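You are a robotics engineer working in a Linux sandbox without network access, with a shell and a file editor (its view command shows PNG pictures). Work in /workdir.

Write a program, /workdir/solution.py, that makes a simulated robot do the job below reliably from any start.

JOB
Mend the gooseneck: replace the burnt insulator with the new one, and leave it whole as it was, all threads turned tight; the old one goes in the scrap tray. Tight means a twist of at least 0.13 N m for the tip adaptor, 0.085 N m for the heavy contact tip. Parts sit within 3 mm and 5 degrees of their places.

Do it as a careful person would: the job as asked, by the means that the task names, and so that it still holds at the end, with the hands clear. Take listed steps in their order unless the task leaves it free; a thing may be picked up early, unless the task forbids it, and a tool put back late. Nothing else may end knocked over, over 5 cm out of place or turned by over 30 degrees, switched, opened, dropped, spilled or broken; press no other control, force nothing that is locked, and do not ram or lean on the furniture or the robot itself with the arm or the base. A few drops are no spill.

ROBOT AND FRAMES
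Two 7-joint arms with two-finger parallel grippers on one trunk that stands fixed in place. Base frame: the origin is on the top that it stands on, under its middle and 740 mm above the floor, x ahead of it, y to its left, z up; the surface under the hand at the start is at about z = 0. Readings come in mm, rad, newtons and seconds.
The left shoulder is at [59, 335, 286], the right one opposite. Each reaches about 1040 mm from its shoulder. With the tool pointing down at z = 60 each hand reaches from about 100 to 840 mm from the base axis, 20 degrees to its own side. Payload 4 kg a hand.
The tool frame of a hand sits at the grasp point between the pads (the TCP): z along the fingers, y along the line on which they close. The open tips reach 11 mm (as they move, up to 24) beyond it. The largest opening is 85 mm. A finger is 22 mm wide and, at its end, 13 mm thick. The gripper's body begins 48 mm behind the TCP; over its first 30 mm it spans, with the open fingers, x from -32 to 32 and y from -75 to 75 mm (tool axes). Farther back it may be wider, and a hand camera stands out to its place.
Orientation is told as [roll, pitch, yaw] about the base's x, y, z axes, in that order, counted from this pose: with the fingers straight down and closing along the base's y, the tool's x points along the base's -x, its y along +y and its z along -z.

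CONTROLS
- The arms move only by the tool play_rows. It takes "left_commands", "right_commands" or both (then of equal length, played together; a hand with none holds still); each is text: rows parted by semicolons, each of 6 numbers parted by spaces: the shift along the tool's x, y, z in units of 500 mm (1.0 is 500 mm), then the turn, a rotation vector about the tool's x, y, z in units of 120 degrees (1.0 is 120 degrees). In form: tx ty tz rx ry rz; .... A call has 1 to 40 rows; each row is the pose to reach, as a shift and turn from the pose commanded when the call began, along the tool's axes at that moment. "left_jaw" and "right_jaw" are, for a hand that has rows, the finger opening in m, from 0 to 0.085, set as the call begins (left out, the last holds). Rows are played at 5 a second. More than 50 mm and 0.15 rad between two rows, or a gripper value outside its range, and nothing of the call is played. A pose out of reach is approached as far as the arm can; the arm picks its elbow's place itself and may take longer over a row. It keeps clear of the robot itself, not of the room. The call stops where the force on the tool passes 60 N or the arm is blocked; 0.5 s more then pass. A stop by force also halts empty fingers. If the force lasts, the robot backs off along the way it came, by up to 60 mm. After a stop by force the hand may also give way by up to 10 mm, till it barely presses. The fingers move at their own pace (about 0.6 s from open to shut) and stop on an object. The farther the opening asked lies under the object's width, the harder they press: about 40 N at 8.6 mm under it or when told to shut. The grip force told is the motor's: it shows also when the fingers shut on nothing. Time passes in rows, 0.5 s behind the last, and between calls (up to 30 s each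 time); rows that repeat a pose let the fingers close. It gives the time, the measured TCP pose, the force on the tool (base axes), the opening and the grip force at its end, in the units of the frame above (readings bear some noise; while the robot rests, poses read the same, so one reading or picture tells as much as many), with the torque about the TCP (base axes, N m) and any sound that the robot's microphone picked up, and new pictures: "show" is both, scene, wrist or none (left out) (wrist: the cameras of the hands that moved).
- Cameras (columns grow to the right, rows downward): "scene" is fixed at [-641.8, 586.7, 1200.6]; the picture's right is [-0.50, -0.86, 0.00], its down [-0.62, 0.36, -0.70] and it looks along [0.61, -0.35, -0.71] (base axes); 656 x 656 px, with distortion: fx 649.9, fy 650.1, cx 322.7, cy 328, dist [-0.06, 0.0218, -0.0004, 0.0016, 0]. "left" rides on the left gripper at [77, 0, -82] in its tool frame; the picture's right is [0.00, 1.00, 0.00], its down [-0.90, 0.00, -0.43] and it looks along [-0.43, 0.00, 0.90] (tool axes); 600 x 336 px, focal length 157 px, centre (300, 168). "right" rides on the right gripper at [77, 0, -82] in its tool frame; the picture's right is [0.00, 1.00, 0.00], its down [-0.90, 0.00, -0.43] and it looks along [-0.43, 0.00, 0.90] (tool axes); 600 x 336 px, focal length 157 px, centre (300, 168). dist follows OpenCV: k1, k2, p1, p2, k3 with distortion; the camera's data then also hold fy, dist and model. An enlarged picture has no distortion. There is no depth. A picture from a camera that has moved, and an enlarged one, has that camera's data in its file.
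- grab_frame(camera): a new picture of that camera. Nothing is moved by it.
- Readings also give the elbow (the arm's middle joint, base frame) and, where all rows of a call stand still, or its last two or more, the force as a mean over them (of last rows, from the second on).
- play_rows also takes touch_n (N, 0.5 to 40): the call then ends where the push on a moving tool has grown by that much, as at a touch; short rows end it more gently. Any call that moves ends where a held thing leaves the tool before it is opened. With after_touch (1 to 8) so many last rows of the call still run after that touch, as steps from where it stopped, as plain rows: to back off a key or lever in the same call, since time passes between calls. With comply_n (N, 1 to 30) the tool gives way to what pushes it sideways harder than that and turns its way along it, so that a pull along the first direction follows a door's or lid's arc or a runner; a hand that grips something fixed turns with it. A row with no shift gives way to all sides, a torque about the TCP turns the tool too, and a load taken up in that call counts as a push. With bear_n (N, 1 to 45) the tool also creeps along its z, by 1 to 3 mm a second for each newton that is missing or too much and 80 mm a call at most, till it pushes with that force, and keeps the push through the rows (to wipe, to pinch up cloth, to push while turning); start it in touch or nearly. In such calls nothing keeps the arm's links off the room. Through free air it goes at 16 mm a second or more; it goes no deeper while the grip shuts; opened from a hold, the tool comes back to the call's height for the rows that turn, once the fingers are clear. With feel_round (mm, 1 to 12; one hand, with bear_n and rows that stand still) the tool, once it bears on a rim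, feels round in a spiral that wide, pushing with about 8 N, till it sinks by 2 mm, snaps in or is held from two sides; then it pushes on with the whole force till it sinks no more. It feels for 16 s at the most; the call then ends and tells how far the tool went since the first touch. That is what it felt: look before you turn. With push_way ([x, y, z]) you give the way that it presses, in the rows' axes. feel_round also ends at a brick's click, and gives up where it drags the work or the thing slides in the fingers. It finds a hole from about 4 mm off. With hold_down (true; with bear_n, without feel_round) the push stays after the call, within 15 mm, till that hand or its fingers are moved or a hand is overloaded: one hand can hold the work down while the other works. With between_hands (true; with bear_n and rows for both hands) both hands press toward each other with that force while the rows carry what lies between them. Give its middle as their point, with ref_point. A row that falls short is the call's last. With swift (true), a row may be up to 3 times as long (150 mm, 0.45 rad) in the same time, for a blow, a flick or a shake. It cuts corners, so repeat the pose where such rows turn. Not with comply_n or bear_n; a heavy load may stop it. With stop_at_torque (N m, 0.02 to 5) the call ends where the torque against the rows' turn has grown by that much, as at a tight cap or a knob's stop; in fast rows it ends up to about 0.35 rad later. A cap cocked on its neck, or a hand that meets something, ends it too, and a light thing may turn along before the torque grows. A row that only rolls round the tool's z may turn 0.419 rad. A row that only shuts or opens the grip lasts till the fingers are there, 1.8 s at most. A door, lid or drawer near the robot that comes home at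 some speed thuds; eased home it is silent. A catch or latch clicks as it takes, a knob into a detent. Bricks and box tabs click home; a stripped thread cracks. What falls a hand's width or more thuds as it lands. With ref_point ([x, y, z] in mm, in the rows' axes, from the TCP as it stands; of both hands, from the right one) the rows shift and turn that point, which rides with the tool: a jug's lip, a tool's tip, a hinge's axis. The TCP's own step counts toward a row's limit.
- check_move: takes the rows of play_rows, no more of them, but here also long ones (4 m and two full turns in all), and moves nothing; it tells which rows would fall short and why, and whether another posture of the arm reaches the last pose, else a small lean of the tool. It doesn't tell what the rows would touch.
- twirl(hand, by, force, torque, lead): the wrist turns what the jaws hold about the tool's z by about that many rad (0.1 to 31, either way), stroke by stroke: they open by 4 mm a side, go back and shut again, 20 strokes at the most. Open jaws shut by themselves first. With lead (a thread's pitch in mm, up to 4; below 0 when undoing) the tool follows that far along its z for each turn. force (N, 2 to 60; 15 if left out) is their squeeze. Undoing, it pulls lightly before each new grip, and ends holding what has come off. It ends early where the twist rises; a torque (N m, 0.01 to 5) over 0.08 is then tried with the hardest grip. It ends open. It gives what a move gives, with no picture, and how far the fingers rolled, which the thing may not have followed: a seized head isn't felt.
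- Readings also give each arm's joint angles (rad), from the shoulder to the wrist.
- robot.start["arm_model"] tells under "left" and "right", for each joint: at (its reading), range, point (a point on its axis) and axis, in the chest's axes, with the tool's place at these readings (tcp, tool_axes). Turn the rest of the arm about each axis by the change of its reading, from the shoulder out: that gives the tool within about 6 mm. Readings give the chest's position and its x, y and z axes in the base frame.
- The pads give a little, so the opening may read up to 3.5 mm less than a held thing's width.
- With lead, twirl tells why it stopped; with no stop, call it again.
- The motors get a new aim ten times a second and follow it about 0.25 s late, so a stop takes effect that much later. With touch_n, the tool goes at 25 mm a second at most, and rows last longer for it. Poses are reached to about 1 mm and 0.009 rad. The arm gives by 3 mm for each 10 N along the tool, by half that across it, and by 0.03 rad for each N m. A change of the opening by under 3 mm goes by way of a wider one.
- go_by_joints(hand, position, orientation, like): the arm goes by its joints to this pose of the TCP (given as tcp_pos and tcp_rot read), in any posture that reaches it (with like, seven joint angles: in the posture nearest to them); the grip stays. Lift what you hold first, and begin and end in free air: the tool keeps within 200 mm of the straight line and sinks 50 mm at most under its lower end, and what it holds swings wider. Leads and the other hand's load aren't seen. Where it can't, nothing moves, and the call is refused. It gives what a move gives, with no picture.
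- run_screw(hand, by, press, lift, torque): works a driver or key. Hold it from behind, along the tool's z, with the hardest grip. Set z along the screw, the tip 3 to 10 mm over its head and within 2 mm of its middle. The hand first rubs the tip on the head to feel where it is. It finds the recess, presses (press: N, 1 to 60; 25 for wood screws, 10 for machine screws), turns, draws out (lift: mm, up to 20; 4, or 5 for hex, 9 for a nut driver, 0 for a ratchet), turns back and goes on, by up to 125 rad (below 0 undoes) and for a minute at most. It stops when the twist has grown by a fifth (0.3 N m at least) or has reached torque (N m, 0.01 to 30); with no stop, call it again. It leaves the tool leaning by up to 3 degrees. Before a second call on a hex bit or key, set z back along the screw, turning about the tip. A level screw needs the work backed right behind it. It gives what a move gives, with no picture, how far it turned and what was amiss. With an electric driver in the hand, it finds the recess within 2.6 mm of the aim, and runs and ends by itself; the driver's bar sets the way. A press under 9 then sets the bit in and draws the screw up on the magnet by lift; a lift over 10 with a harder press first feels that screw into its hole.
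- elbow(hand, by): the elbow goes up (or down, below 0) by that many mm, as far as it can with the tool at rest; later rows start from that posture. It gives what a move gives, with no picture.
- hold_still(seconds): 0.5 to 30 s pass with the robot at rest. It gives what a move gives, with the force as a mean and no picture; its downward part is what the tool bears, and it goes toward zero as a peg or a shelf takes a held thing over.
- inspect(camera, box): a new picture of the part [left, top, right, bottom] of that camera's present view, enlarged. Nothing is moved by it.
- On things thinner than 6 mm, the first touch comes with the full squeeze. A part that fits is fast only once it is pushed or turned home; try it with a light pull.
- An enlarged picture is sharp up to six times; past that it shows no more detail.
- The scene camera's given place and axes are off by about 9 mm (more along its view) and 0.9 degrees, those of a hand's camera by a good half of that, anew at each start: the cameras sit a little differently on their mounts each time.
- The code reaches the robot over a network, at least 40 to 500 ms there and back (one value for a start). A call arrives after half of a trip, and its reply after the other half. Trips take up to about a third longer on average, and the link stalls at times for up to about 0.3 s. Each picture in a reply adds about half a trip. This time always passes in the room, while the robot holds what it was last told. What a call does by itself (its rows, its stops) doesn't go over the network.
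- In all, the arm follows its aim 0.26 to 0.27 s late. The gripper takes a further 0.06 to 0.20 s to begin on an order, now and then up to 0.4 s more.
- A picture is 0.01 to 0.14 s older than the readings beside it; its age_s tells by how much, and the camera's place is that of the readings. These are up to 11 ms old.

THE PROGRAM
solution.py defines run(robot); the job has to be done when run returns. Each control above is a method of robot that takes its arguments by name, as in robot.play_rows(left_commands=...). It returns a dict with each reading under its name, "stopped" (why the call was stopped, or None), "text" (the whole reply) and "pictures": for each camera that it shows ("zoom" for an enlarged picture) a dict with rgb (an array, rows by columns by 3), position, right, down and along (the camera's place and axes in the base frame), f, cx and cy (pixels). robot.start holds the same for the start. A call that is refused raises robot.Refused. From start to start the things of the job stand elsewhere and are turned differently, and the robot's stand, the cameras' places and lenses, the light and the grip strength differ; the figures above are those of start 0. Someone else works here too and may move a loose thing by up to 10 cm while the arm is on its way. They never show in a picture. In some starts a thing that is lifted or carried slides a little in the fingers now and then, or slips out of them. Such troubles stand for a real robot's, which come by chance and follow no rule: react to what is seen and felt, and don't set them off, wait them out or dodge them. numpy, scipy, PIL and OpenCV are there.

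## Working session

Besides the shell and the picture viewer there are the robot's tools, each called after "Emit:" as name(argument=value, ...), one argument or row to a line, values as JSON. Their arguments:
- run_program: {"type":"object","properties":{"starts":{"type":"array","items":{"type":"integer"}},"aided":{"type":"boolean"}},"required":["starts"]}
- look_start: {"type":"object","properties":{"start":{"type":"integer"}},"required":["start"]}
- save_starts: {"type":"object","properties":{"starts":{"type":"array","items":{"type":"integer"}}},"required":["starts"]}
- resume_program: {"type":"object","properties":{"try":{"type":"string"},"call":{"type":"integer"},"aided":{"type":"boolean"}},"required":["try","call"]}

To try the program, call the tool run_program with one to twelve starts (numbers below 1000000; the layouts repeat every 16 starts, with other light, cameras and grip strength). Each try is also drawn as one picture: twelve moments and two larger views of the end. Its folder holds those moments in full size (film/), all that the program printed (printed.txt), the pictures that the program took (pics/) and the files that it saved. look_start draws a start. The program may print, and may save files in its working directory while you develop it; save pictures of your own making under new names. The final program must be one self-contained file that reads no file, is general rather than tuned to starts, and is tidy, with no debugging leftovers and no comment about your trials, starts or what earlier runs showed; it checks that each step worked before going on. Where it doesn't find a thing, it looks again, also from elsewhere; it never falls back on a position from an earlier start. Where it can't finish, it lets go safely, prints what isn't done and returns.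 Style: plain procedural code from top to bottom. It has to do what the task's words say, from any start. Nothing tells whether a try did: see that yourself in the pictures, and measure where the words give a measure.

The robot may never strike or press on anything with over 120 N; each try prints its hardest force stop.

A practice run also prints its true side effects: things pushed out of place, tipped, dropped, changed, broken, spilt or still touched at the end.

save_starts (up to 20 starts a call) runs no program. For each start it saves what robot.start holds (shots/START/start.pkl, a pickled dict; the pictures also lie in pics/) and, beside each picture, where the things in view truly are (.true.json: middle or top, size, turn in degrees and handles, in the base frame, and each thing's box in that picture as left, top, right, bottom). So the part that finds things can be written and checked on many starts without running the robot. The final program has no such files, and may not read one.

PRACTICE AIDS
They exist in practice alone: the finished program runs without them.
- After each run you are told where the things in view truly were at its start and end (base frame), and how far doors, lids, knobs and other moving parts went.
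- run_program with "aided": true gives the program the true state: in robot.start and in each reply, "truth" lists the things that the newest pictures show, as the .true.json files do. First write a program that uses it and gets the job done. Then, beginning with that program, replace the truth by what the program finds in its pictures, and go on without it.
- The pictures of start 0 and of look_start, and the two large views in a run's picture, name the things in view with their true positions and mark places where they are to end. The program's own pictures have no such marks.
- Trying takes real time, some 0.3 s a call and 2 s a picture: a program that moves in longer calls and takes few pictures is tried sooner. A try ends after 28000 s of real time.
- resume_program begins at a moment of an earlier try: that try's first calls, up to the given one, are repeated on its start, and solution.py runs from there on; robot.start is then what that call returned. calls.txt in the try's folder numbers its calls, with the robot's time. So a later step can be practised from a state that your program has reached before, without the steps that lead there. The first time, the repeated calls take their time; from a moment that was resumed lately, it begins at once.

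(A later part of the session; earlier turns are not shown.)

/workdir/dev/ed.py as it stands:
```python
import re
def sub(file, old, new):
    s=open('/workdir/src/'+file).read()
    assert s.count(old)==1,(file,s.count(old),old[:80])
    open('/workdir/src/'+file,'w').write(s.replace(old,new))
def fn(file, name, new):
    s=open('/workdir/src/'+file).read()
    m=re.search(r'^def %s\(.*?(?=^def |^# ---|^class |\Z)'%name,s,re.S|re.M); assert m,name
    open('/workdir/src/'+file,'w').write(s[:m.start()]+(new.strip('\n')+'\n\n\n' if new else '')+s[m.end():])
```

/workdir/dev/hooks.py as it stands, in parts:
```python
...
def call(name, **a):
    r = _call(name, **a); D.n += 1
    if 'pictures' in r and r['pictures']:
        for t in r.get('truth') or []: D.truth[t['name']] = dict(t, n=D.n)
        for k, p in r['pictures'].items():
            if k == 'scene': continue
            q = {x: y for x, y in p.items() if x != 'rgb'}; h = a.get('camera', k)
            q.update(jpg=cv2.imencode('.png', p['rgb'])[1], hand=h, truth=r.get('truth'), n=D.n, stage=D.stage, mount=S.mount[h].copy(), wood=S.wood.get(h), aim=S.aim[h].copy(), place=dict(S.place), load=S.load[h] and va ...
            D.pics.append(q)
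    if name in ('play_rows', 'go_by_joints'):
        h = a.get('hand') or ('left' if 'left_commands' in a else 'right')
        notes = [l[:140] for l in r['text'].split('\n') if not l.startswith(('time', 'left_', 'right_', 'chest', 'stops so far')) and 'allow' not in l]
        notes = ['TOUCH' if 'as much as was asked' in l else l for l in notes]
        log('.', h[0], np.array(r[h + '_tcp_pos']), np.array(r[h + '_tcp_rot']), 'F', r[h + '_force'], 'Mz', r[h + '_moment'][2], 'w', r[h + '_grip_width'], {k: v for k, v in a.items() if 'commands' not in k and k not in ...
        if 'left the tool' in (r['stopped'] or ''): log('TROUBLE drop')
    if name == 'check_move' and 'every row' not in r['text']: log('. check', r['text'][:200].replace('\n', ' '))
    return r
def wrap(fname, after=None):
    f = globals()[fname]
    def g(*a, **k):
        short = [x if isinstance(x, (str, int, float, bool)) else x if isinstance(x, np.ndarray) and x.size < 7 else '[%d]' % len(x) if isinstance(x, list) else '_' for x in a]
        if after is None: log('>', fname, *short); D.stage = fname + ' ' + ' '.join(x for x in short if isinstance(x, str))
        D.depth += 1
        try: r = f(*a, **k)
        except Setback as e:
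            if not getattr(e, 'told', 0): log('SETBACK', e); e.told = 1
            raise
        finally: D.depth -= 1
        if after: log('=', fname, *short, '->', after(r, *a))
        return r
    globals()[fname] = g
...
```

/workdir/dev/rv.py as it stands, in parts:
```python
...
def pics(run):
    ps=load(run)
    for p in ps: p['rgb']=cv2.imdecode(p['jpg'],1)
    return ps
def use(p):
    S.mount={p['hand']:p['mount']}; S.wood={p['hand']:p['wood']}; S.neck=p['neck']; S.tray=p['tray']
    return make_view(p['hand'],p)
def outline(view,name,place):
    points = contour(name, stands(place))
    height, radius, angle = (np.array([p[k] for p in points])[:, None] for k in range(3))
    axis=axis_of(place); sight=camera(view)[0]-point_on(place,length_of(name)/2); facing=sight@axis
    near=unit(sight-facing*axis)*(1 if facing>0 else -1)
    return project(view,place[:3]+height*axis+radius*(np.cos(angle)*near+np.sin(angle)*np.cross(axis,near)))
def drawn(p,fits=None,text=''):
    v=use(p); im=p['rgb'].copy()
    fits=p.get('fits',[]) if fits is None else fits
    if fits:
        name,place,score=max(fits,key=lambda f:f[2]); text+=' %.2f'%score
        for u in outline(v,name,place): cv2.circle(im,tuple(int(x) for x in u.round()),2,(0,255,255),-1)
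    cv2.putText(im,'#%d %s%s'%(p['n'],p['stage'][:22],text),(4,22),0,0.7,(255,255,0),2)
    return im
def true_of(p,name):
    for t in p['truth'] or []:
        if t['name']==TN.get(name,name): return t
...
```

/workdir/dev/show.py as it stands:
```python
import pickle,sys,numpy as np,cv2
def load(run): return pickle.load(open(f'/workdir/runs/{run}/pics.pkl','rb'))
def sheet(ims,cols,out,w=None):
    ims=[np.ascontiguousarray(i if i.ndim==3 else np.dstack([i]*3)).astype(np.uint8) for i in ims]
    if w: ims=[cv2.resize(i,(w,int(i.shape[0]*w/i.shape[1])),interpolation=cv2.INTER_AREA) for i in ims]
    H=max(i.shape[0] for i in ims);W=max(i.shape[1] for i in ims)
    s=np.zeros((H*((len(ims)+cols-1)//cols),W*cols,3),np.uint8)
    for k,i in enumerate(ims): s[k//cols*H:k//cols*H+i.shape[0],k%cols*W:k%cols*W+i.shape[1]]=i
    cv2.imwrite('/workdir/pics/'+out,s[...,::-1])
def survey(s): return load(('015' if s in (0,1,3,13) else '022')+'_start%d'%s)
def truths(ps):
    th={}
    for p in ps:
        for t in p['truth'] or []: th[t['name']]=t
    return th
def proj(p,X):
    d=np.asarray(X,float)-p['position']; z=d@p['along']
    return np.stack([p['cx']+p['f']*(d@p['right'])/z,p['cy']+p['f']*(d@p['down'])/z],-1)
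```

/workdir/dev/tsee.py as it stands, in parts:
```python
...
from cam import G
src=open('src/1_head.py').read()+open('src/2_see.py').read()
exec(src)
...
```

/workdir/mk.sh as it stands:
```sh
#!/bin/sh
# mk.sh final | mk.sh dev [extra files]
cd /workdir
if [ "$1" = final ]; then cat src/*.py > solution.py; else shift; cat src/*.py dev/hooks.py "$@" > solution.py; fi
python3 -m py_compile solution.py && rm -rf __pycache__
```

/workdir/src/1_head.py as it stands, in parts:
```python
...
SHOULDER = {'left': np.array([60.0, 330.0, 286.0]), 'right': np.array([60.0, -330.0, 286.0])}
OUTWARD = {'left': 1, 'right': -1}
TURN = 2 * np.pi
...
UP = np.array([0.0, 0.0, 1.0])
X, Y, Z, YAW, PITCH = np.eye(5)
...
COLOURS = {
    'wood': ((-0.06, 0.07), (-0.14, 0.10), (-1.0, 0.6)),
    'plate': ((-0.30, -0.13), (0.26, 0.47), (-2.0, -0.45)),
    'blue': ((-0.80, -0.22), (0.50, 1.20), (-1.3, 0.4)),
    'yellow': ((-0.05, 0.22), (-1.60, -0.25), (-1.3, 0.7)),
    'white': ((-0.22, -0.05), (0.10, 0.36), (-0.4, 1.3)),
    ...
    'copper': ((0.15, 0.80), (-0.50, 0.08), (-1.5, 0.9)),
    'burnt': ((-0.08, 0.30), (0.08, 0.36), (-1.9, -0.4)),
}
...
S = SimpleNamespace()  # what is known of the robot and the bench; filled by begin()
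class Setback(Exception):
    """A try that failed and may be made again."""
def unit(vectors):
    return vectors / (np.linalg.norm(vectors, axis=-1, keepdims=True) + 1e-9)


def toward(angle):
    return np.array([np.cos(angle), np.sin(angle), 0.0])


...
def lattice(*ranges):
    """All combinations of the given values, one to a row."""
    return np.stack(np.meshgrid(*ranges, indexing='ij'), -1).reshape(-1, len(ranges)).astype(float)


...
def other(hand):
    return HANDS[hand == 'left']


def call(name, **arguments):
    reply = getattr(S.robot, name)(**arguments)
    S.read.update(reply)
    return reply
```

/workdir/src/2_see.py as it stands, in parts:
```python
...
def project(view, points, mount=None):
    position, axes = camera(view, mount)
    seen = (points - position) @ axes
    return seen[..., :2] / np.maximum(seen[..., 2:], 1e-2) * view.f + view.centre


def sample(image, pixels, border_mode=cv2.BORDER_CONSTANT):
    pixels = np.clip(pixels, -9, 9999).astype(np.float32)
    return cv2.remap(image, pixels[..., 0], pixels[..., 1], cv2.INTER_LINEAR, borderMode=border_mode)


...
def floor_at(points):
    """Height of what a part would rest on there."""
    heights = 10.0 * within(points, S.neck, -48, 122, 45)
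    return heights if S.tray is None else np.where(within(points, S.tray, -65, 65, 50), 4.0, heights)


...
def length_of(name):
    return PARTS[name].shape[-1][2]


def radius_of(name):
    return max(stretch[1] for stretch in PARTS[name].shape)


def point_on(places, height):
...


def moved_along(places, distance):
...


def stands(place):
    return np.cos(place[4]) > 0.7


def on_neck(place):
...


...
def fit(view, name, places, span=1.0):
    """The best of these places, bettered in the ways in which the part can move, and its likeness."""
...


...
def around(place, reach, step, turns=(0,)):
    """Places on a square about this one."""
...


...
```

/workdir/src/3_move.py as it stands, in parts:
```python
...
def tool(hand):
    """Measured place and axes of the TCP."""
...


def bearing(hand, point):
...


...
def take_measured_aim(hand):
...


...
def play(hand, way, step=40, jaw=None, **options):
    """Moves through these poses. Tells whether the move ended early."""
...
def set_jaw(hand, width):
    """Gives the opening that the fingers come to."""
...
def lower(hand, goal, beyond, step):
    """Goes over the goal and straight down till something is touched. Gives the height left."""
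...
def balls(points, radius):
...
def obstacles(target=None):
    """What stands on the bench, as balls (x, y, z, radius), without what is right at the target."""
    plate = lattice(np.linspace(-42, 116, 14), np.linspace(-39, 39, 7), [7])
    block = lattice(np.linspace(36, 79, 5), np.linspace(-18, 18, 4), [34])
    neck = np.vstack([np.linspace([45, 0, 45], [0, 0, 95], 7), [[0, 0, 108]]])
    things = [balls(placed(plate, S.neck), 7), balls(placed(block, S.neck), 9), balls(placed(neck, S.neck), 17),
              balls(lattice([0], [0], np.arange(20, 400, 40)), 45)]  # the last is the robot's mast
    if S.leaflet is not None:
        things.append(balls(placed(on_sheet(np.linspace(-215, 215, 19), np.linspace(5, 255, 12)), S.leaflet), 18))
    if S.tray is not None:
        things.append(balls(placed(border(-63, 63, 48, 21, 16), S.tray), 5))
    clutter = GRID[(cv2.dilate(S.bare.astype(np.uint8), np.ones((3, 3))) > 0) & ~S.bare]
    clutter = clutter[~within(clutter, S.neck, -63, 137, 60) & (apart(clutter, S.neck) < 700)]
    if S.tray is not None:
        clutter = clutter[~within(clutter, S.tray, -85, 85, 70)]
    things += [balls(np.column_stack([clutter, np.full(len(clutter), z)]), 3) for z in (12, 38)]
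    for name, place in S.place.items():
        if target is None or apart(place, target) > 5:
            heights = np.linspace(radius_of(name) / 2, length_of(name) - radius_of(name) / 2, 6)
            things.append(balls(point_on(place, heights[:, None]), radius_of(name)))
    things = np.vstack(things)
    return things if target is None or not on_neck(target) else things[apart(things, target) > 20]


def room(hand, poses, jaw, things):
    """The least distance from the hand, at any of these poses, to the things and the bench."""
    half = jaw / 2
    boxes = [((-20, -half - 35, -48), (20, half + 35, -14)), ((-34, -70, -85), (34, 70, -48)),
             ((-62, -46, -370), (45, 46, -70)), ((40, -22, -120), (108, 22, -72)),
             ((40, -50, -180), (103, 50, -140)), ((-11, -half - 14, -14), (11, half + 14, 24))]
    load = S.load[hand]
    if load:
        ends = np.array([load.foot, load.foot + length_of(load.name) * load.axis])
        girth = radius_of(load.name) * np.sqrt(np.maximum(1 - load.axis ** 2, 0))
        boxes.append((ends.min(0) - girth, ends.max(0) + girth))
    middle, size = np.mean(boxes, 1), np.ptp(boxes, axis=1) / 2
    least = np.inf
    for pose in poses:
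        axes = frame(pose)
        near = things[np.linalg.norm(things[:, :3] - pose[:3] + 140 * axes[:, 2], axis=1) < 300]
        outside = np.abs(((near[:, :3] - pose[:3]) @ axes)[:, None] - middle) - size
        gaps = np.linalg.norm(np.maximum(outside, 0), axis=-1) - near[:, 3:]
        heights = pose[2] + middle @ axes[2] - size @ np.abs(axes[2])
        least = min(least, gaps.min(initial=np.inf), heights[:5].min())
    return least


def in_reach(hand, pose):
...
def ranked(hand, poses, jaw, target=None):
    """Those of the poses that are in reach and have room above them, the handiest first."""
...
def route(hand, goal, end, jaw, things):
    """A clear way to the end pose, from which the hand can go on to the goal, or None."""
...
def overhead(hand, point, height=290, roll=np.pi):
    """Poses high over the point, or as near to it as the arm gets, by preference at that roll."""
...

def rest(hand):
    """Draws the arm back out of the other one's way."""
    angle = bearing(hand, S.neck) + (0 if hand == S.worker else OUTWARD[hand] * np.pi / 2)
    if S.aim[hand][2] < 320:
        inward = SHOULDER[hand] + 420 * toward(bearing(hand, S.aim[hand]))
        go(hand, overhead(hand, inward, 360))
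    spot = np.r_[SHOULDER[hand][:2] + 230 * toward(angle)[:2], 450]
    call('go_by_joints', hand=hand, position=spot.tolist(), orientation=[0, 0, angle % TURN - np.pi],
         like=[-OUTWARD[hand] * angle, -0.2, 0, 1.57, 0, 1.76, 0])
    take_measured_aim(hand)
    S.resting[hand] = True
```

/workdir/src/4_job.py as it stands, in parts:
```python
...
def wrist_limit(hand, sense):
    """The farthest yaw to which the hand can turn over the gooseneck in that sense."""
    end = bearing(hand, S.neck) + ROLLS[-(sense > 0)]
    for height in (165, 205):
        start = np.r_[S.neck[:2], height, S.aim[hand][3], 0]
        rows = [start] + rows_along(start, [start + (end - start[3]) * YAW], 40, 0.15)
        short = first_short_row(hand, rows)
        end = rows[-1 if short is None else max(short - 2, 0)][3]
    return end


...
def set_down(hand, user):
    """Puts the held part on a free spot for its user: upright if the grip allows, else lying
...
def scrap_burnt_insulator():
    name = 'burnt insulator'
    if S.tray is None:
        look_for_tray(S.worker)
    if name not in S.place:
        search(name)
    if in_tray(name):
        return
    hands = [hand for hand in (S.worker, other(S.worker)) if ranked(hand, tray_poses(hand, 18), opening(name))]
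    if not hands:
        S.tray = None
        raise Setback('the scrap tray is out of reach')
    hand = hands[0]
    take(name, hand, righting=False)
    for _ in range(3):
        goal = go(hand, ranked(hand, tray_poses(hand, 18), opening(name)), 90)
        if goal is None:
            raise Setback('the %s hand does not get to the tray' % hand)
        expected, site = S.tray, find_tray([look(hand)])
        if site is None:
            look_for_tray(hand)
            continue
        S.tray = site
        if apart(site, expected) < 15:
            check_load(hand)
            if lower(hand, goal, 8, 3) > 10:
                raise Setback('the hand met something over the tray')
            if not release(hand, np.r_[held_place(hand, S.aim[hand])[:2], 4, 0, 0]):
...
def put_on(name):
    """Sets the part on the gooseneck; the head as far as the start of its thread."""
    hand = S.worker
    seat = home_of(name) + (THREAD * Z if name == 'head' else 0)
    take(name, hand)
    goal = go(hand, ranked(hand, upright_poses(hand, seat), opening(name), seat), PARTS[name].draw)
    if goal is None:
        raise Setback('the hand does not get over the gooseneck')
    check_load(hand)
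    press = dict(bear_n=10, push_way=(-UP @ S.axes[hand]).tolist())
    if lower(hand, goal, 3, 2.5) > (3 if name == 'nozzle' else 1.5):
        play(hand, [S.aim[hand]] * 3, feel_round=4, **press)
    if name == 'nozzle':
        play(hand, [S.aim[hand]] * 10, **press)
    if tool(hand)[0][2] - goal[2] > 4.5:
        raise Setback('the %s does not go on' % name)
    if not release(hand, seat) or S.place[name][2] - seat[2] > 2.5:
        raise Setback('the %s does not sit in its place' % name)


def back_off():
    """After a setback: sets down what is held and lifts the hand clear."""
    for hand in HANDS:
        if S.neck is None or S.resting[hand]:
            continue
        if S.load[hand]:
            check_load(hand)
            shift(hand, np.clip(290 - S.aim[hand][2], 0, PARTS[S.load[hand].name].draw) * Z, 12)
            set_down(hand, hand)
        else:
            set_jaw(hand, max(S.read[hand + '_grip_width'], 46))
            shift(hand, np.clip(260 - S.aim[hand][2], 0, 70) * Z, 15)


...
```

```bash
cd /workdir && cat > dev/cs.py <<'E'
import sys; sys.argv=sys.argv[:1]+sys.argv[1:]
args=sys.argv[1:]
__name__='x'
exec(open('/workdir/dev/rv.py').read())
name=args[0]
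for run in args[1:]:
    for p in pics(run):
        fits=[f for f in p.get('fits',[]) if f[0]==name]
        if not fits or p['f']<160: continue
        _,place,score=max(fits,key=lambda f:f[2]); t=true_of(p,name)
        v=use(p)
        mid=point_on(place,length_of(name)/2 if name!='head' else 52.5)
        if t is None or np.linalg.norm(mid-t['centre'])>8: print(run,p['n'],'off %.2f'%score); continue
        o=outline(v,name,place); c=project(v,point_on(place,length_of(name)/2))
        pts=(c+0.85*(o-c))[None].astype(np.float32)
        col=sample(v.colour,pts)[0]-p['wood']
        print(run,p['n'],p['hand'][0],'%.2f'%score,'z%.0f'%place[2],*[np.percentile(col[:,k],[10,50,90]) for k in range(3)])
E
python3 dev/cs.py 'burnt insulator' 024_start0 024_start1 024_start3 024_start4 024_start14 023_start2 023_start4 | awk 'NR<60'
```

```text
024_start0 133 r 0.79 z125 [-0.05  0.01  0.11] [0.1  0.19 0.22] [-0.86 -0.78 -0.61]
024_start0 146 r 0.38 z4 [-0.01  0.06  0.16] [-0.1   0.05  0.16] [-1.66 -1.28 -0.95]
024_start0 150 r 0.34 z14 [0.01 0.07 0.1 ] [-0.69  0.03  0.16] [-1.17 -0.85 -0.25]
024_start0 154 r 0.30 z14 [0.01 0.06 0.09] [-0.52  0.    0.14] [-1.3  -0.84 -0.11]
024_start0 158 r 0.31 z14 [0.   0.08 0.1 ] [-0.55  0.04  0.13] [-1.07 -0.86 -0.29]
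024_start0 162 off 0.00
024_start0 166 off 0.16
024_start0 173 off 0.05
024_start0 248 off 0.14
024_start1 194 l 0.76 z125 [-0.06 -0.02  0.06] [0.14 0.2  0.23] [-1.05 -0.76 -0.66]
024_start1 207 l 0.52 z4 [-0.05 -0.    0.14] [0.09 0.16 0.23] [-1.18 -0.99 -0.91]
024_start3 275 r 0.77 z125 [-0.05  0.01  0.07] [0.1  0.18 0.21] [-0.88 -0.77 -0.68]
024_start3 288 r 0.52 z4 [-0.05  0.    0.1 ] [0.08 0.14 0.22] [-1.21 -0.99 -0.87]
024_start4 137 l 0.59 z125 [-0.    0.06  0.15] [0.05 0.14 0.19] [-1.06 -0.74 -0.56]
024_start4 489 l 0.78 z0 [-0.07 -0.01  0.1 ] [0.1  0.17 0.22] [-1.45 -1.21 -1.03]
024_start4 497 r 0.43 z0 [-0.06 -0.03  0.08] [0.11 0.18 0.22] [-1.45 -1.18 -1.04]
024_start4 501 r 0.45 z0 [-0.04  0.    0.13] [0.09 0.16 0.22] [-1.38 -1.12 -1.01]
024_start4 505 r 0.38 z0 [-0.05 -0.01  0.1 ] [0.1  0.15 0.21] [-1.64 -1.27 -1.11]
024_start4 509 off 0.41
024_start4 512 r 0.38 z0 [-0.05 -0.01  0.09] [0.07 0.16 0.23] [-1.42 -1.13 -0.89]
024_start4 521 l 0.65 z0 [-0.04 -0.01  0.04] [0.11 0.14 0.18] [-1.23 -1.13 -1.  ]
024_start4 529 r 0.40 z0 [-0.08 -0.    0.1 ] [0.11 0.18 0.22] [-1.72 -1.24 -1.12]
024_start4 533 r 0.41 z0 [-0.05  0.    0.12] [0.08 0.16 0.21] [-1.55 -1.24 -1.1 ]
024_start4 537 r 0.39 z0 [-0.08 -0.02  0.11] [0.08 0.19 0.23] [-1.45 -1.16 -1.04]
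024_start4 541 off 0.43
024_start4 544 off 0.37
024_start4 553 l 0.71 z0 [-0.05 -0.01  0.05] [0.11 0.14 0.18] [-1.41 -1.22 -1.16]
024_start4 561 r 0.83 z0 [-0.05  0.    0.07] [0.   0.09 0.2 ] [-1.22 -1.   -0.45]
024_start4 565 r 0.72 z0 [-0.03  0.    0.02] [-0.01  0.08  0.2 ] [-1.1  -0.89 -0.36]
024_start4 569 r 0.75 z0 [-0.03 -0.01  0.05] [0.   0.05 0.19] [-1.29 -1.01 -0.32]
024_start4 573 r 0.75 z0 [-0.02  0.01  0.04] [-0.02  0.06  0.19] [-1.67 -0.74 -0.27]
024_start4 576 off 0.38
024_start4 579 r 0.60 z0 [-0.07 -0.01  0.11] [0.09 0.17 0.23] [-1.45 -1.14 -1.02]
024_start4 598 r 0.40 z4 [-0.05  0.04  0.06] [-0.54  0.14  0.22] [-0.78 -0.68  0.09]
024_start4 602 r 0.23 z4 [-0.02  0.04  0.08] [-0.33 -0.1   0.11] [-0.8  -0.59  0.06]
024_start4 606 r 0.26 z4 [0.02 0.05 0.07] [-0.39 -0.07  0.09] [-0.77 -0.7  -0.15]
024_start4 610 r 0.26 z14 [-0.01  0.04  0.06] [-0.37 -0.06  0.12] [-1.38 -0.82 -0.  ]
024_start4 614 off 0.00
024_start4 618 off 0.07
024_start4 625 off 0.10
024_start4 632 off 0.20
024_start4 636 off 0.03
024_start4 640 off 0.02
024_start14 133 l 0.78 z125 [-0.06  0.04  0.16] [0.06 0.14 0.19] [-1.02 -0.83 -0.62]
024_start14 146 l 0.35 z4 [-0.02  0.11  0.15] [-0.22 -0.01  0.15] [-1.58 -1.3  -0.83]
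024_start14 174 l 0.31 z14 [-0.01  0.05  0.1 ] [-0.41 -0.04  0.14] [-1.25 -0.87 -0.34]
024_start14 178 l 0.32 z14 [-0.    0.04  0.08] [-0.53  0.05  0.16] [-0.99 -0.82 -0.41]
024_start14 182 l 0.35 z14 [-0.    0.06  0.09] [-0.38  0.07  0.14] [-1.1  -0.89 -0.36]
024_start14 189 off 0.02
024_start14 196 off 0.04
024_start14 200 off 0.18
024_start14 204 off 0.16
024_start14 211 off 0.20
024_start14 215 off 0.00
```

```bash
cd /workdir && cat > /tmp/v1.py <<'E'
__name__='x'
exec(open('/workdir/dev/rv.py').read())
ims=[]
for run,ns in (('024_start0',(133,146,150)),('024_start4',(489,497,505,561,598)),('024_start14',(146,174)),('024_start1',(207,)),('024_start3',(288,))):
    for p in pics(run):
        if p['n'] in ns and p['f']>160: ims.append(drawn(p))
sheet(ims,4,'v.png',w=440)
E
python3 /tmp/v1.py
```

```text
(no output)
```

View /workdir/pics/v.png

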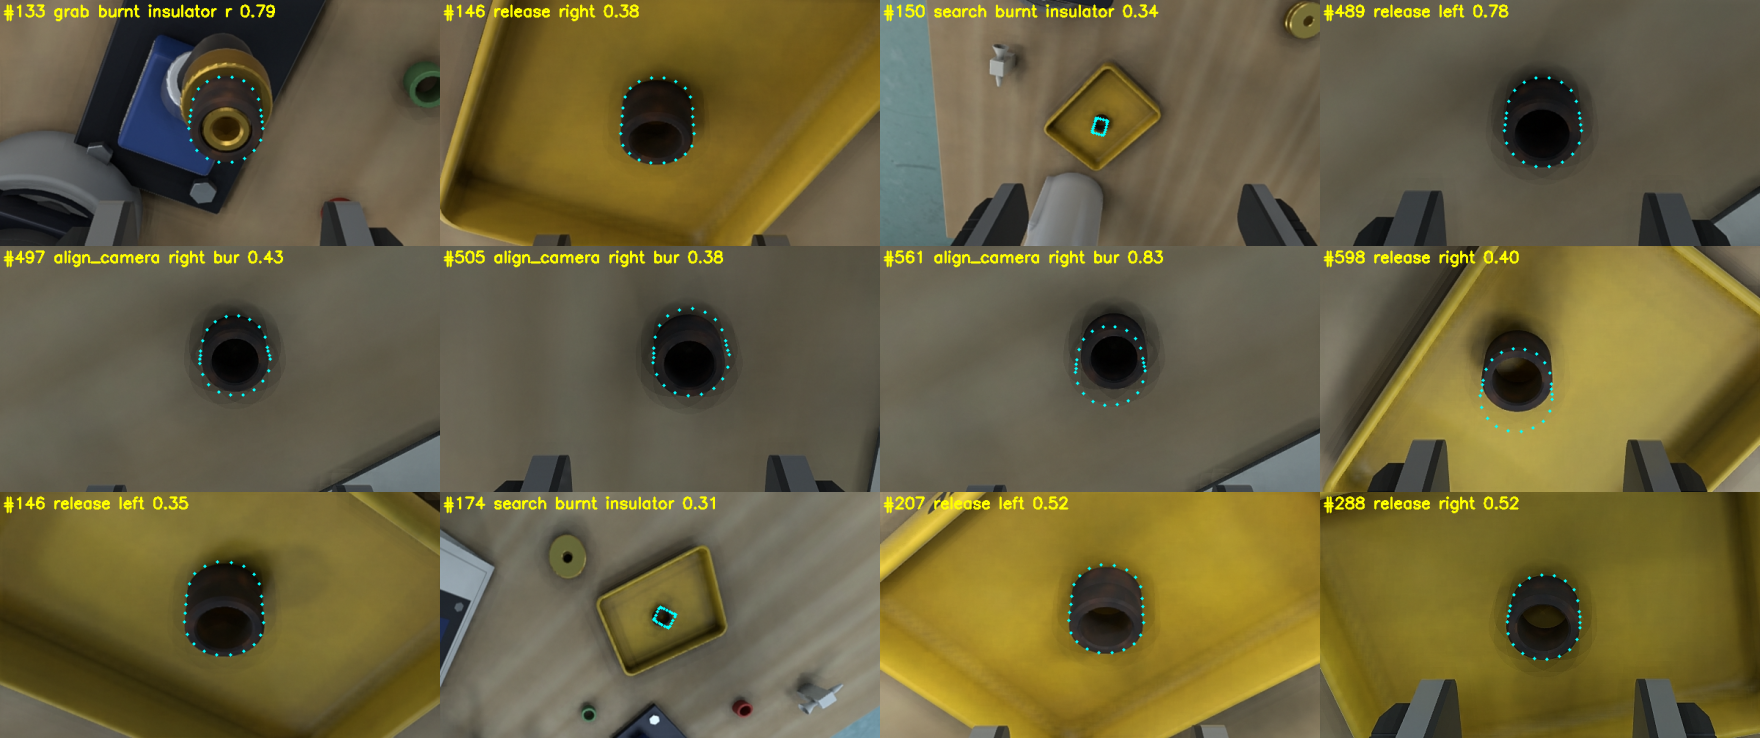

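```bash
cd /workdir && cat > /tmp/v2.py <<'E'
__name__='x'
exec(open('/workdir/dev/rv.py').read())
name='burnt insulator'
R=[COLOURS['burnt'],((-0.1,0.35),(-0.45,0.4),(-2.5,-0.4)),((-0.12,0.35),(-0.45,0.4),(-2.5,-0.55)),((-0.12,0.35),(-0.3,0.4),(-2.5,-0.5))]
for run in '024_start0 024_start1 024_start3 024_start4 024_start14'.split():
    for p in pics(run):
        fits=[f for f in p.get('fits',[]) if f[0]==name]
        if not fits or p['f']<160: continue
        t=true_of(p,name); v=use(p)
        if run=='024_start4' and p['hand']=='right': S.mount['right']=np.zeros(6)
        out=[]
        if 'search' in p['stage']:
            if p['n'] not in (150,162,166,174,189,200,211,602,614,625): continue
            c=np.r_[p['aim'][:2],0,0,0]
            standing = around(c, 126, 2); lying = around(c + np.pi / 2 * PITCH, 126, 4, np.arange(0, np.pi, 0.2))
            standing[:, 2], lying[:, 2] = floor_at(standing), floor_at(lying) + radius_of(name)
            kinds=[standing,moved_along(lying,-8)]; span=2.5
        else:
            if t is None: continue
            c=np.r_[np.array(t['centre'])-[0,0,8],0,0]
            kinds=[c+np.arange(-2,22)[:,None]*Z if c[2]>100 else around(c,15,1.5)]; span=1
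        for r in R:
            COLOURS['burnt']=r
            pl,sc=max((fit(v,name,k,span) for k in kinds),key=lambda x:x[1])
            out.append('%.2f%s%s'%(sc,'S' if stands(pl) else 'L',(point_on(pl,8)-t['centre']).round(1) if t else '-'))
        print(run[4:],p['n'],p['hand'][0],p['stage'][:6],*out)
E
python3 /tmp/v2.py
```

```text
start0 133 r grab b 0.63S[0.  0.  0.5] 0.89S[0.  0.  0.2] 0.87S[0. 0. 0.] 0.85S[0.  0.  0.2]
start0 146 r releas 0.38S[ 0.2 -0.2  0. ] 0.92S[-0.5 -1.   0. ] 0.90S[-0.5 -1.   0. ] 0.84S[-0.5 -1.   0. ]
start0 150 r search 0.29L[ 1.  -6.2  2.5] 0.81L[ 0.2 -0.7  2.5] 0.79L[-0.  -0.4  2.5] 0.70L[0.5 0.6 2.5]
start0 162 r search 0.00S[  67.6 -132.1   -4. ] 0.31L[70.6 24.9  2.5] 0.31L[75.3  4.1 -1.5] 0.27L[72.6 -1.9 -1.5]
start0 166 r search 0.16S[ -0.2 229.6   6. ] 0.37L[-19.9 209.6  -1.5] 0.41L[-22.2 212.1  -1.5] 0.41L[-22.2 212.1  -1.5]
start0 173 r rest r 0.20S[4.5 1.  0. ] 0.63S[0. 0. 0.] 0.63S[0. 0. 0.] 0.46S[ 2.5 -0.5  0. ]
start0 248 r rest r 0.23S[-14.8   6.5   0. ] 0.53S[-0.2 -4.   0. ] 0.48S[ 1.2 -4.5  0. ] 0.41S[-12.5   5.5   0. ]
start1 194 l grab b 0.60S[ 0.   0.  -1.2] 0.78S[ 0.   0.  -1.8] 0.70S[ 0.  0. -2.] 0.73S[ 0.   0.  -1.8]
start1 207 l releas 0.52S[0.  0.8 0. ] 0.95S[-0.5  1.   0. ] 0.95S[-0.2  1.   0. ] 0.88S[-0.5  1.   0. ]
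start3 275 r grab b 0.72S[0.  0.  0.2] 0.97S[0.  0.  0.2] 0.94S[0. 0. 0.] 0.96S[0.  0.  0.2]
start3 288 r releas 0.52S[-0.2 -0.5  0. ] 0.96S[ 0.  -0.8  0. ] 0.96S[ 0.  -0.8  0. ] 0.93S[ 0.  -0.8  0. ]
start4 137 l grab b 0.43S[ 0.   0.  -2.2] 0.59S[ 0.   0.  -0.5] 0.54S[ 0.   0.  -0.8] 0.54S[ 0.   0.  -0.8]
start4 489 l releas 0.78S[0.  0.5 0. ] 0.94S[0.  0.5 0. ] 0.94S[0.  0.5 0. ] 0.94S[0.  0.5 0. ]
start4 497 r align_ 0.43S[7.5 0.2 0. ] 0.86S[7. 0. 0.] 0.86S[7. 0. 0.] 0.86S[7. 0. 0.]
start4 501 r align_ 0.46S[4.8 5.8 0. ] 0.86S[4.8 4.8 0. ] 0.83S[5. 5. 0.] 0.84S[5. 5. 0.]
start4 505 r align_ 0.41S[ 6.  -4.8  0. ] 0.80S[ 5.  -4.8  0. ] 0.79S[ 5.  -4.8  0. ] 0.80S[ 5.  -4.8  0. ]
start4 509 r align_ 0.41S[4.2 7.  0. ] 0.77S[4.8 6.  0. ] 0.73S[4.8 6.5 0. ] 0.74S[4.8 6.2 0. ]
start4 512 r align_ 0.38S[9.2 0.5 0. ] 0.75S[8.2 0.8 0. ] 0.70S[9.  0.8 0. ] 0.72S[8.5 0.8 0. ]
start4 521 l rest r 0.65S[-1.8  0.8  0. ] 0.94S[-0.8  0.5  0. ] 0.94S[-0.5  0.5  0. ] 0.94S[-0.8  0.5  0. ]
start4 529 r align_ 0.40S[7.2 0.  0. ] 0.86S[7. 0. 0.] 0.87S[7. 0. 0.] 0.87S[7. 0. 0.]
start4 533 r align_ 0.45S[4.8 5.5 0. ] 0.88S[5.  4.8 0. ] 0.88S[5.  4.8 0. ] 0.88S[5.  4.8 0. ]
start4 537 r align_ 0.41S[ 6.2 -5.   0. ] 0.79S[ 5.  -4.8  0. ] 0.75S[ 5.2 -5.   0. ] 0.77S[ 5.  -4.8  0. ]
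start4 541 r align_ 0.43S[4.5 6.8 0. ] 0.73S[5.  6.2 0. ] 0.67S[4.8 6.5 0. ] 0.68S[5.  6.2 0. ]
start4 544 r align_ 0.37S[9.  1.8 0. ] 0.76S[8.2 0.8 0. ] 0.74S[8.5 1.  0. ] 0.76S[8.2 0.8 0. ]
start4 553 l rest r 0.71S[-1.2  0.2  0. ] 0.94S[-0.8  0.5  0. ] 0.94S[-0.8  0.5  0. ] 0.94S[-0.8  0.5  0. ]
start4 561 r align_ 0.43S[ 7.2 -0.2  0. ] 0.86S[ 7.2 -0.2  0. ] 0.85S[ 7.2 -0.2  0. ] 0.85S[ 7.2 -0.2  0. ]
start4 565 r align_ 0.45S[4.8 5.8 0. ] 0.87S[4.8 5.  0. ] 0.82S[4.8 5.  0. ] 0.85S[4.8 5.  0. ]
start4 569 r align_ 0.39S[ 4.  -4.2  0. ] 0.79S[ 4.8 -5.   0. ] 0.75S[ 5. -5.  0.] 0.78S[ 5. -5.  0.]
start4 573 r align_ 0.41S[4.2 4.8 0. ] 0.76S[5.  5.8 0. ] 0.71S[5. 6. 0.] 0.73S[5. 6. 0.]
start4 576 r align_ 0.38S[9.  1.8 0. ] 0.75S[8.2 0.8 0. ] 0.71S[8.8 1.  0. ] 0.73S[8.5 1.  0. ]
start4 579 r align_ 0.39S[8.5 1.  0. ] 0.75S[8. 0. 0.] 0.71S[8.5 0.  0. ] 0.75S[8. 0. 0.]
start4 598 r releas 0.35S[-0.2 -1.8  0. ] 0.53S[ 6.8 -3.5  0. ] 0.50S[ 6.8 -3.8  0. ] 0.45S[ 7. -4.  0.]
start4 602 r search 0.25L[-0.3 -6.4  2.5] 0.79S[ 4.5 -4.2  0. ] 0.70S[ 4.7 -4.2  0. ] 0.62S[ 2.7 -3.7  0. ]
start4 614 r search 0.00S[  62.2 -141.9   -4. ] 0.27L[ 68.7 -12.7  -1.5] 0.26L[ 69.5 -13.7  -1.5] 0.25L[ 70.7 -13.4  -1.5]
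start4 625 l rest r 0.00S[-20.5 -20.5   0. ] 0.00S[-20.5 -20.5   0. ] 0.00S[-20.5 -20.5   0. ] 0.00S[-20.5 -20.5   0. ]
start4 632 r rest l 0.00S[-20.5 -20.5   0. ] 0.00S[-20.5 -20.5   0. ] 0.00S[-20.5 -20.5   0. ] 0.00S[-20.5 -20.5   0. ]
start4 636 r rest l 0.25S[-1.8 -2.5  0. ] 0.61S[-1.8 -9.   0. ] 0.55S[-1.2 -8.2  0. ] 0.44S[ -0.8 -13.5   0. ]
start4 640 r rest l 0.24S[-1.  -3.5  0. ] 0.66S[  7.2 -11.    0. ] 0.63S[  7.2 -11.    0. ] 0.51S[  8.2 -11.8   0. ]
start14 133 l grab b 0.65S[ 0.   0.  -0.2] 0.89S[ 0.   0.  -0.2] 0.84S[ 0.   0.  -0.5] 0.86S[ 0.   0.  -0.2]
start14 146 l releas 0.30S[-6.2 -9.5  0. ] 0.97S[-0.2  0.5  0. ] 0.97S[-0.2  0.5  0. ] 0.95S[-0.2  0.5  0. ]
start14 174 l search 0.31S[-2.8 -2.6  0. ] 0.88S[-1.5 -0.4  0. ] 0.85S[-1.3 -0.4  0. ] 0.79S[-1.5 -0.6  0. ]
start14 189 r rest l 0.00S[-20.5 -20.5   0. ] 0.03S[-13.5  -3.    0. ] 0.03S[-13.5  -3.    0. ] 0.00S[-20.5 -20.5   0. ]
start14 196 l rest r 0.26S[-6.8 -5.5  0. ] 0.75S[-1.5  0.   0. ] 0.67S[-0.8  0.5  0. ] 0.58S[-2.8 -1.2  0. ]
start14 200 l rest r 0.00S[-20.5 -20.5   0. ] 0.00S[-20.5 -20.5   0. ] 0.00S[-20.5 -20.5   0. ] 0.00S[-20.5 -20.5   0. ]
start14 204 l rest r 0.29S[1.5 4.8 0. ] 0.84S[1. 2. 0.] 0.84S[1. 2. 0.] 0.63S[1.  2.2 0. ]
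start14 211 r rest l 0.29S[-7.8  3.5  0. ] 0.82S[-9.2  5.5  0. ] 0.81S[-9.   5.5  0. ] 0.71S[-9.   5.5  0. ]
start14 215 r rest l 0.17S[-15.8   3.8   0. ] 0.88S[-13.2   5.    0. ] 0.86S[-13.   5.   0.] 0.61S[-13.2   5.    0. ]
```

```bash
cd /workdir && cp -r src src_024 && python3 - <<'E'
exec(open('dev/ed.py').read())
sub('1_head.py',"'burnt': ((-0.08, 0.30), (0.08, 0.36), (-1.9, -0.4)),","'burnt': ((-0.10, 0.35), (-0.45, 0.40), (-2.5, -0.4)),")
sub('3_move.py',"""              balls(lattice([0], [0], np.arange(20, 400, 40)), 45)]  # the last is the robot's mast""",
"""              balls(lattice([0], [0], np.arange(20, 400, 20)), 27)]  # the last is the robot's mast""")
sub('3_move.py',"""    for pose in poses:
        if in_reach(hand, pose):
""","""    low, high = S.window if target is not None and on_neck(target) else (-np.inf, np.inf)
    for pose in poses:
        if in_reach(hand, pose) and low + 0.35 < pose[3] < high - 0.35:
""")
fn('3_move.py','go','''
def raise_elbow(hand):
    """Brings the elbow back on top, as it may meet the wall when it swings out sideways."""
    position, axes = tool(hand)
    line = unit(position - 309 * axes[:, 2] - SHOULDER[hand])
    upper_arm = np.array(S.read[hand + '_elbow']) - SHOULDER[hand]
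    out = upper_arm - (upper_arm @ line) * line
    missing = np.linalg.norm(out) * np.linalg.norm(line[:2]) - out[2]
    if abs(out @ unit(np.cross(line, UP))) > 70:
        call('elbow', hand=hand, by=float(missing))


def go(hand, goals, above=0, jaw=None):
    """Brings the hand, clear of all things, that far above the first of the goals that it can get
    to. Gives that goal, or None."""
    if goals and not S.resting[other(hand)]:
        rest(other(hand))
    if goals:
        raise_elbow(hand)
    things, width = obstacles(), max(jaw or 0, S.read[hand + '_grip_width'])
    for goal in goals[:20]:
        way = abs(goal[3] - S.aim[hand][3]) < 4.7 and route(hand, goal, goal + above * Z, width, things)
        if way:
            S.resting[hand] = False
            if not play(hand, way, jaw=jaw):
                return goal
    return None
''')
fn('3_move.py','rest','''
def rest(hand):
    """Draws the arm back out of the other one's way. The helper, whose base is close to the
    gooseneck, goes on to lean away from it."""
    if S.aim[hand][2] < 320:
        inward = SHOULDER[hand] + 420 * toward(bearing(hand, S.aim[hand]))
        go(hand, overhead(hand, inward, 360))
    for turn, radius in [(0, 230)] if hand == S.worker else [(1.5, 230), (2.7, 420)]:
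        angle = bearing(hand, S.neck) + OUTWARD[hand] * turn
        spot = np.r_[SHOULDER[hand][:2] + radius * toward(angle)[:2], 440]
        call('go_by_joints', hand=hand, position=spot.tolist(), orientation=[0, 0, angle % TURN - np.pi],
             like=[-OUTWARD[hand] * angle, 0, 0, 1.4, 0, 1.76, 0])
    take_measured_aim(hand)
    S.resting[hand] = True
''')
sub('4_job.py',"for height in (165, 205):","for height in (165, 205, 280):")
sub('4_job.py',"set_jaw(hand, max(S.read[hand + '_grip_width'], 46))","set_jaw(hand, np.clip(S.read[hand + '_grip_width'], 46, 85))")
sub('4_job.py',"""    press = dict(bear_n=10, push_way=(-UP @ S.axes[hand]).tolist())
    if lower(hand, goal, 3, 2.5) > (3 if name == 'nozzle' else 1.5):
        play(hand, [S.aim[hand]] * 3, feel_round=4, **press)
    if name == 'nozzle':
        play(hand, [S.aim[hand]] * 10, **press)
""","""    down = (-UP @ S.axes[hand]).tolist()
    if lower(hand, goal, 3, 2.5) > (3 if name == 'nozzle' else 1.5):
        play(hand, [S.aim[hand]] * 3, feel_round=4, bear_n=10, push_way=down)
    if name == 'nozzle':
        play(hand, [S.aim[hand]] * 14, bear_n=15, push_way=down)
        if S.read[hand + '_force'][2] < 10:
            raise Setback('the nozzle is not pushed home')
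""")
sub('4_job.py',"""    hands = [hand for hand in (S.worker, other(S.worker)) if ranked(""","""    hands = [hand for hand in S.carriers if ranked(""")
sub('4_job.py',"""        if goal is None:
            raise Setback('the %s hand does not get to the tray' % hand)""","""        if goal is None:
            S.carriers = other(hand), hand
            set_down(hand, other(hand))
            raise Setback('the %s hand does not get to the tray' % hand)""")
sub('4_job.py',"""- 520))
""","""- 520))
    S.carriers = S.worker, other(S.worker)
""")
s=open('dev/hooks.py').read()
s=s.replace("if name in ('play_rows', 'go_by_joints'):","if name in ('play_rows', 'go_by_joints', 'elbow'):")
s=s.replace("'w', r[h + '_grip_width'],","'w', r[h + '_grip_width'], 'e%d' % _swivel(h),")
s=s.replace("'chest', 'stops so far')","'chest', 'stops so far', 'hardest press')")
s=s.replace("def wrap(","""def _swivel(hand):
    position, axes = tool(hand)
    line = unit(position - 309 * axes[:, 2] - SHOULDER[hand])
    return (np.array(S.read[hand + '_elbow']) - SHOULDER[hand]) @ unit(np.cross(line, UP))
def wrap(""",1)
open('dev/hooks.py','w').write(s)
E
./mk.sh dev
```

```text
(no output)
```

Emit:
run_program(
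  starts=[3,4,8,14],
  aided=true,
)

```text
start 3: the program ran to its end; ended at 639 s after 322 calls; force stops 0; side effects: none; picture: runs/025_start3/film.png
truly, at the start (base frame, mm): insulator middle [286.0, 198.0, 8.0], turned 152.0 degrees; heavy contact tip middle [210.0, 292.0, 182.0], turned -135.0 degrees; push-on nozzle middle [210.0, 292.0, 165.0], turned -135.0 degrees; scrap top [173.0, 74.0, 4.0], turned -122.0 degrees; grooved drive roll middle [274.0, 2.0, 10.0], turned -141.0 degrees; leaflet middle [565.0, 223.0, 133.0], turned -150.0 degrees
truly, at the end (base frame, mm): insulator middle [210.0, 293.0, 133.0], turned 161.0 degrees; spatter guard middle [211.0, 292.0, 178.0], turned -132.0 degrees; heavy contact tip middle [210.0, 292.0, 182.0], turned -80.0 degrees; push-on nozzle middle [210.0, 292.0, 165.0], turned 4.0 degrees; burnt insulator middle [174.0, 69.0, 12.0], turned -158.0 degrees; scrap top [173.0, 74.0, 4.0], turned -122.0 degrees
The gooseneck is mended.

start 4: the program ran to its end; ended at 558 s after 260 calls; force stops 0; side effects: none; picture: runs/025_start4/film.png
truly, at the start (base frame, mm): insulator middle [203.0, -194.0, 8.0], turned 160.0 degrees; heavy contact tip middle [203.0, -285.0, 182.0], turned -45.0 degrees; push-on nozzle middle [203.0, -285.0, 165.0], turned -45.0 degrees; scrap top [442.0, -482.0, 4.0], turned -56.0 degrees; leaflet middle [319.0, -28.0, 133.0], turned -41.0 degrees; inlet guide middle [337.0, -547.0, 20.0], turned -47.0 degrees; grooved drive roll middle [493.0, -221.0, 10.0], turned -51.0 degrees; scrap tray middle [442.0, -482.0, 13.0], turned -56.0 degrees
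truly, at the end (base frame, mm): spatter guard middle [202.0, -285.0, 178.0], turned -145.0 degrees; heavy contact tip middle [203.0, -285.0, 182.0], turned -106.0 degrees; push-on nozzle middle [203.0, -285.0, 165.0], turned -64.0 degrees; burnt insulator middle [439.0, -491.0, 12.0], turned 1.0 degrees; scrap top [442.0, -482.0, 4.0], turned -56.0 degrees; leaflet middle [319.0, -28.0, 133.0], turned -41.0 degrees
The gooseneck is mended.

start 8: the program ran to its end; ended at 1080 s after 610 calls; force stops 0; side effects: none; picture: runs/025_start8/film.png
truly, at the start (base frame, mm): insulator middle [17.0, -106.0, 8.0], turned 128.0 degrees; heavy contact tip middle [108.0, -205.0, 182.0], turned 90.0 degrees; push-on nozzle middle [108.0, -205.0, 165.0], turned 90.0 degrees; scrap top [106.0, 129.0, 4.0], turned 88.0 degrees
truly, at the end (base frame, mm): insulator middle [14.0, -127.0, 8.0], turned -179.0 degrees; gas diffuser middle [235.0, -258.0, 32.0], turned -174.0 degrees; spatter guard middle [205.0, -66.0, 7.0], turned 125.0 degrees; heavy contact tip middle [235.0, -258.0, 52.0], turned -172.0 degrees; push-on nozzle middle [208.0, -162.0, 40.0], turned 82.0 degrees; burnt insulator middle [102.0, 130.0, 12.0], turned 38.0 degrees; scrap top [106.0, 129.0, 4.0], turned 88.0 degrees; scrap tray middle [106.0, 129.0, 13.0], turned 88.0 degrees; inlet guide middle [198.0, 75.0, 20.0], turned 88.0 degrees
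Setback: the new insulator could not be gripped upright
Setback: the new insulator could not be gripped upright
Setback: the new insulator could not be gripped upright
Setback: the new insulator could not be gripped upright
Setback: the new insulator could not be gripped upright
Setback: the new insulator could not be gripped upright
Setback: the new insulator could not be gripped upright
Not done: put on the new insulator; set in the adaptor with diffuser and tip; turn the threads tight; put on the spatter guard; push on the nozzle.

start 14: the program ran to its end; ended at 535 s after 280 calls; force stops 0; side effects: none; picture: runs/025_start14/film.png
truly, at the start (base frame, mm): insulator middle [313.0, -461.0, 8.0], turned -149.0 degrees; heavy contact tip middle [203.0, -285.0, 182.0], turned -45.0 degrees; push-on nozzle middle [203.0, -285.0, 165.0], turned -45.0 degrees; scrap top [433.0, -331.0, 4.0], turned -64.0 degrees; leaflet middle [361.0, 58.0, 133.0], turned -33.0 degrees; grooved drive roll middle [493.0, -221.0, 10.0], turned -51.0 degrees; inlet guide middle [337.0, -547.0, 20.0], turned -47.0 degrees
truly, at the end (base frame, mm): gas diffuser middle [203.0, -285.0, 162.0], turned -51.0 degrees; spatter guard middle [203.0, -286.0, 178.0], turned -46.0 degrees; tip adaptor middle [203.0, -285.0, 150.0], turned -51.0 degrees; heavy contact tip middle [203.0, -285.0, 182.0], turned -75.0 degrees; push-on nozzle middle [203.0, -285.0, 165.0], turned -48.0 degrees; burnt insulator middle [434.0, -336.0, 12.0], turned -29.0 degrees; scrap top [433.0, -331.0, 4.0], turned -64.0 degrees; leaflet middle [361.0, 58.0, 133.0], turned -33.0 degrees
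The gooseneck is mended.
```

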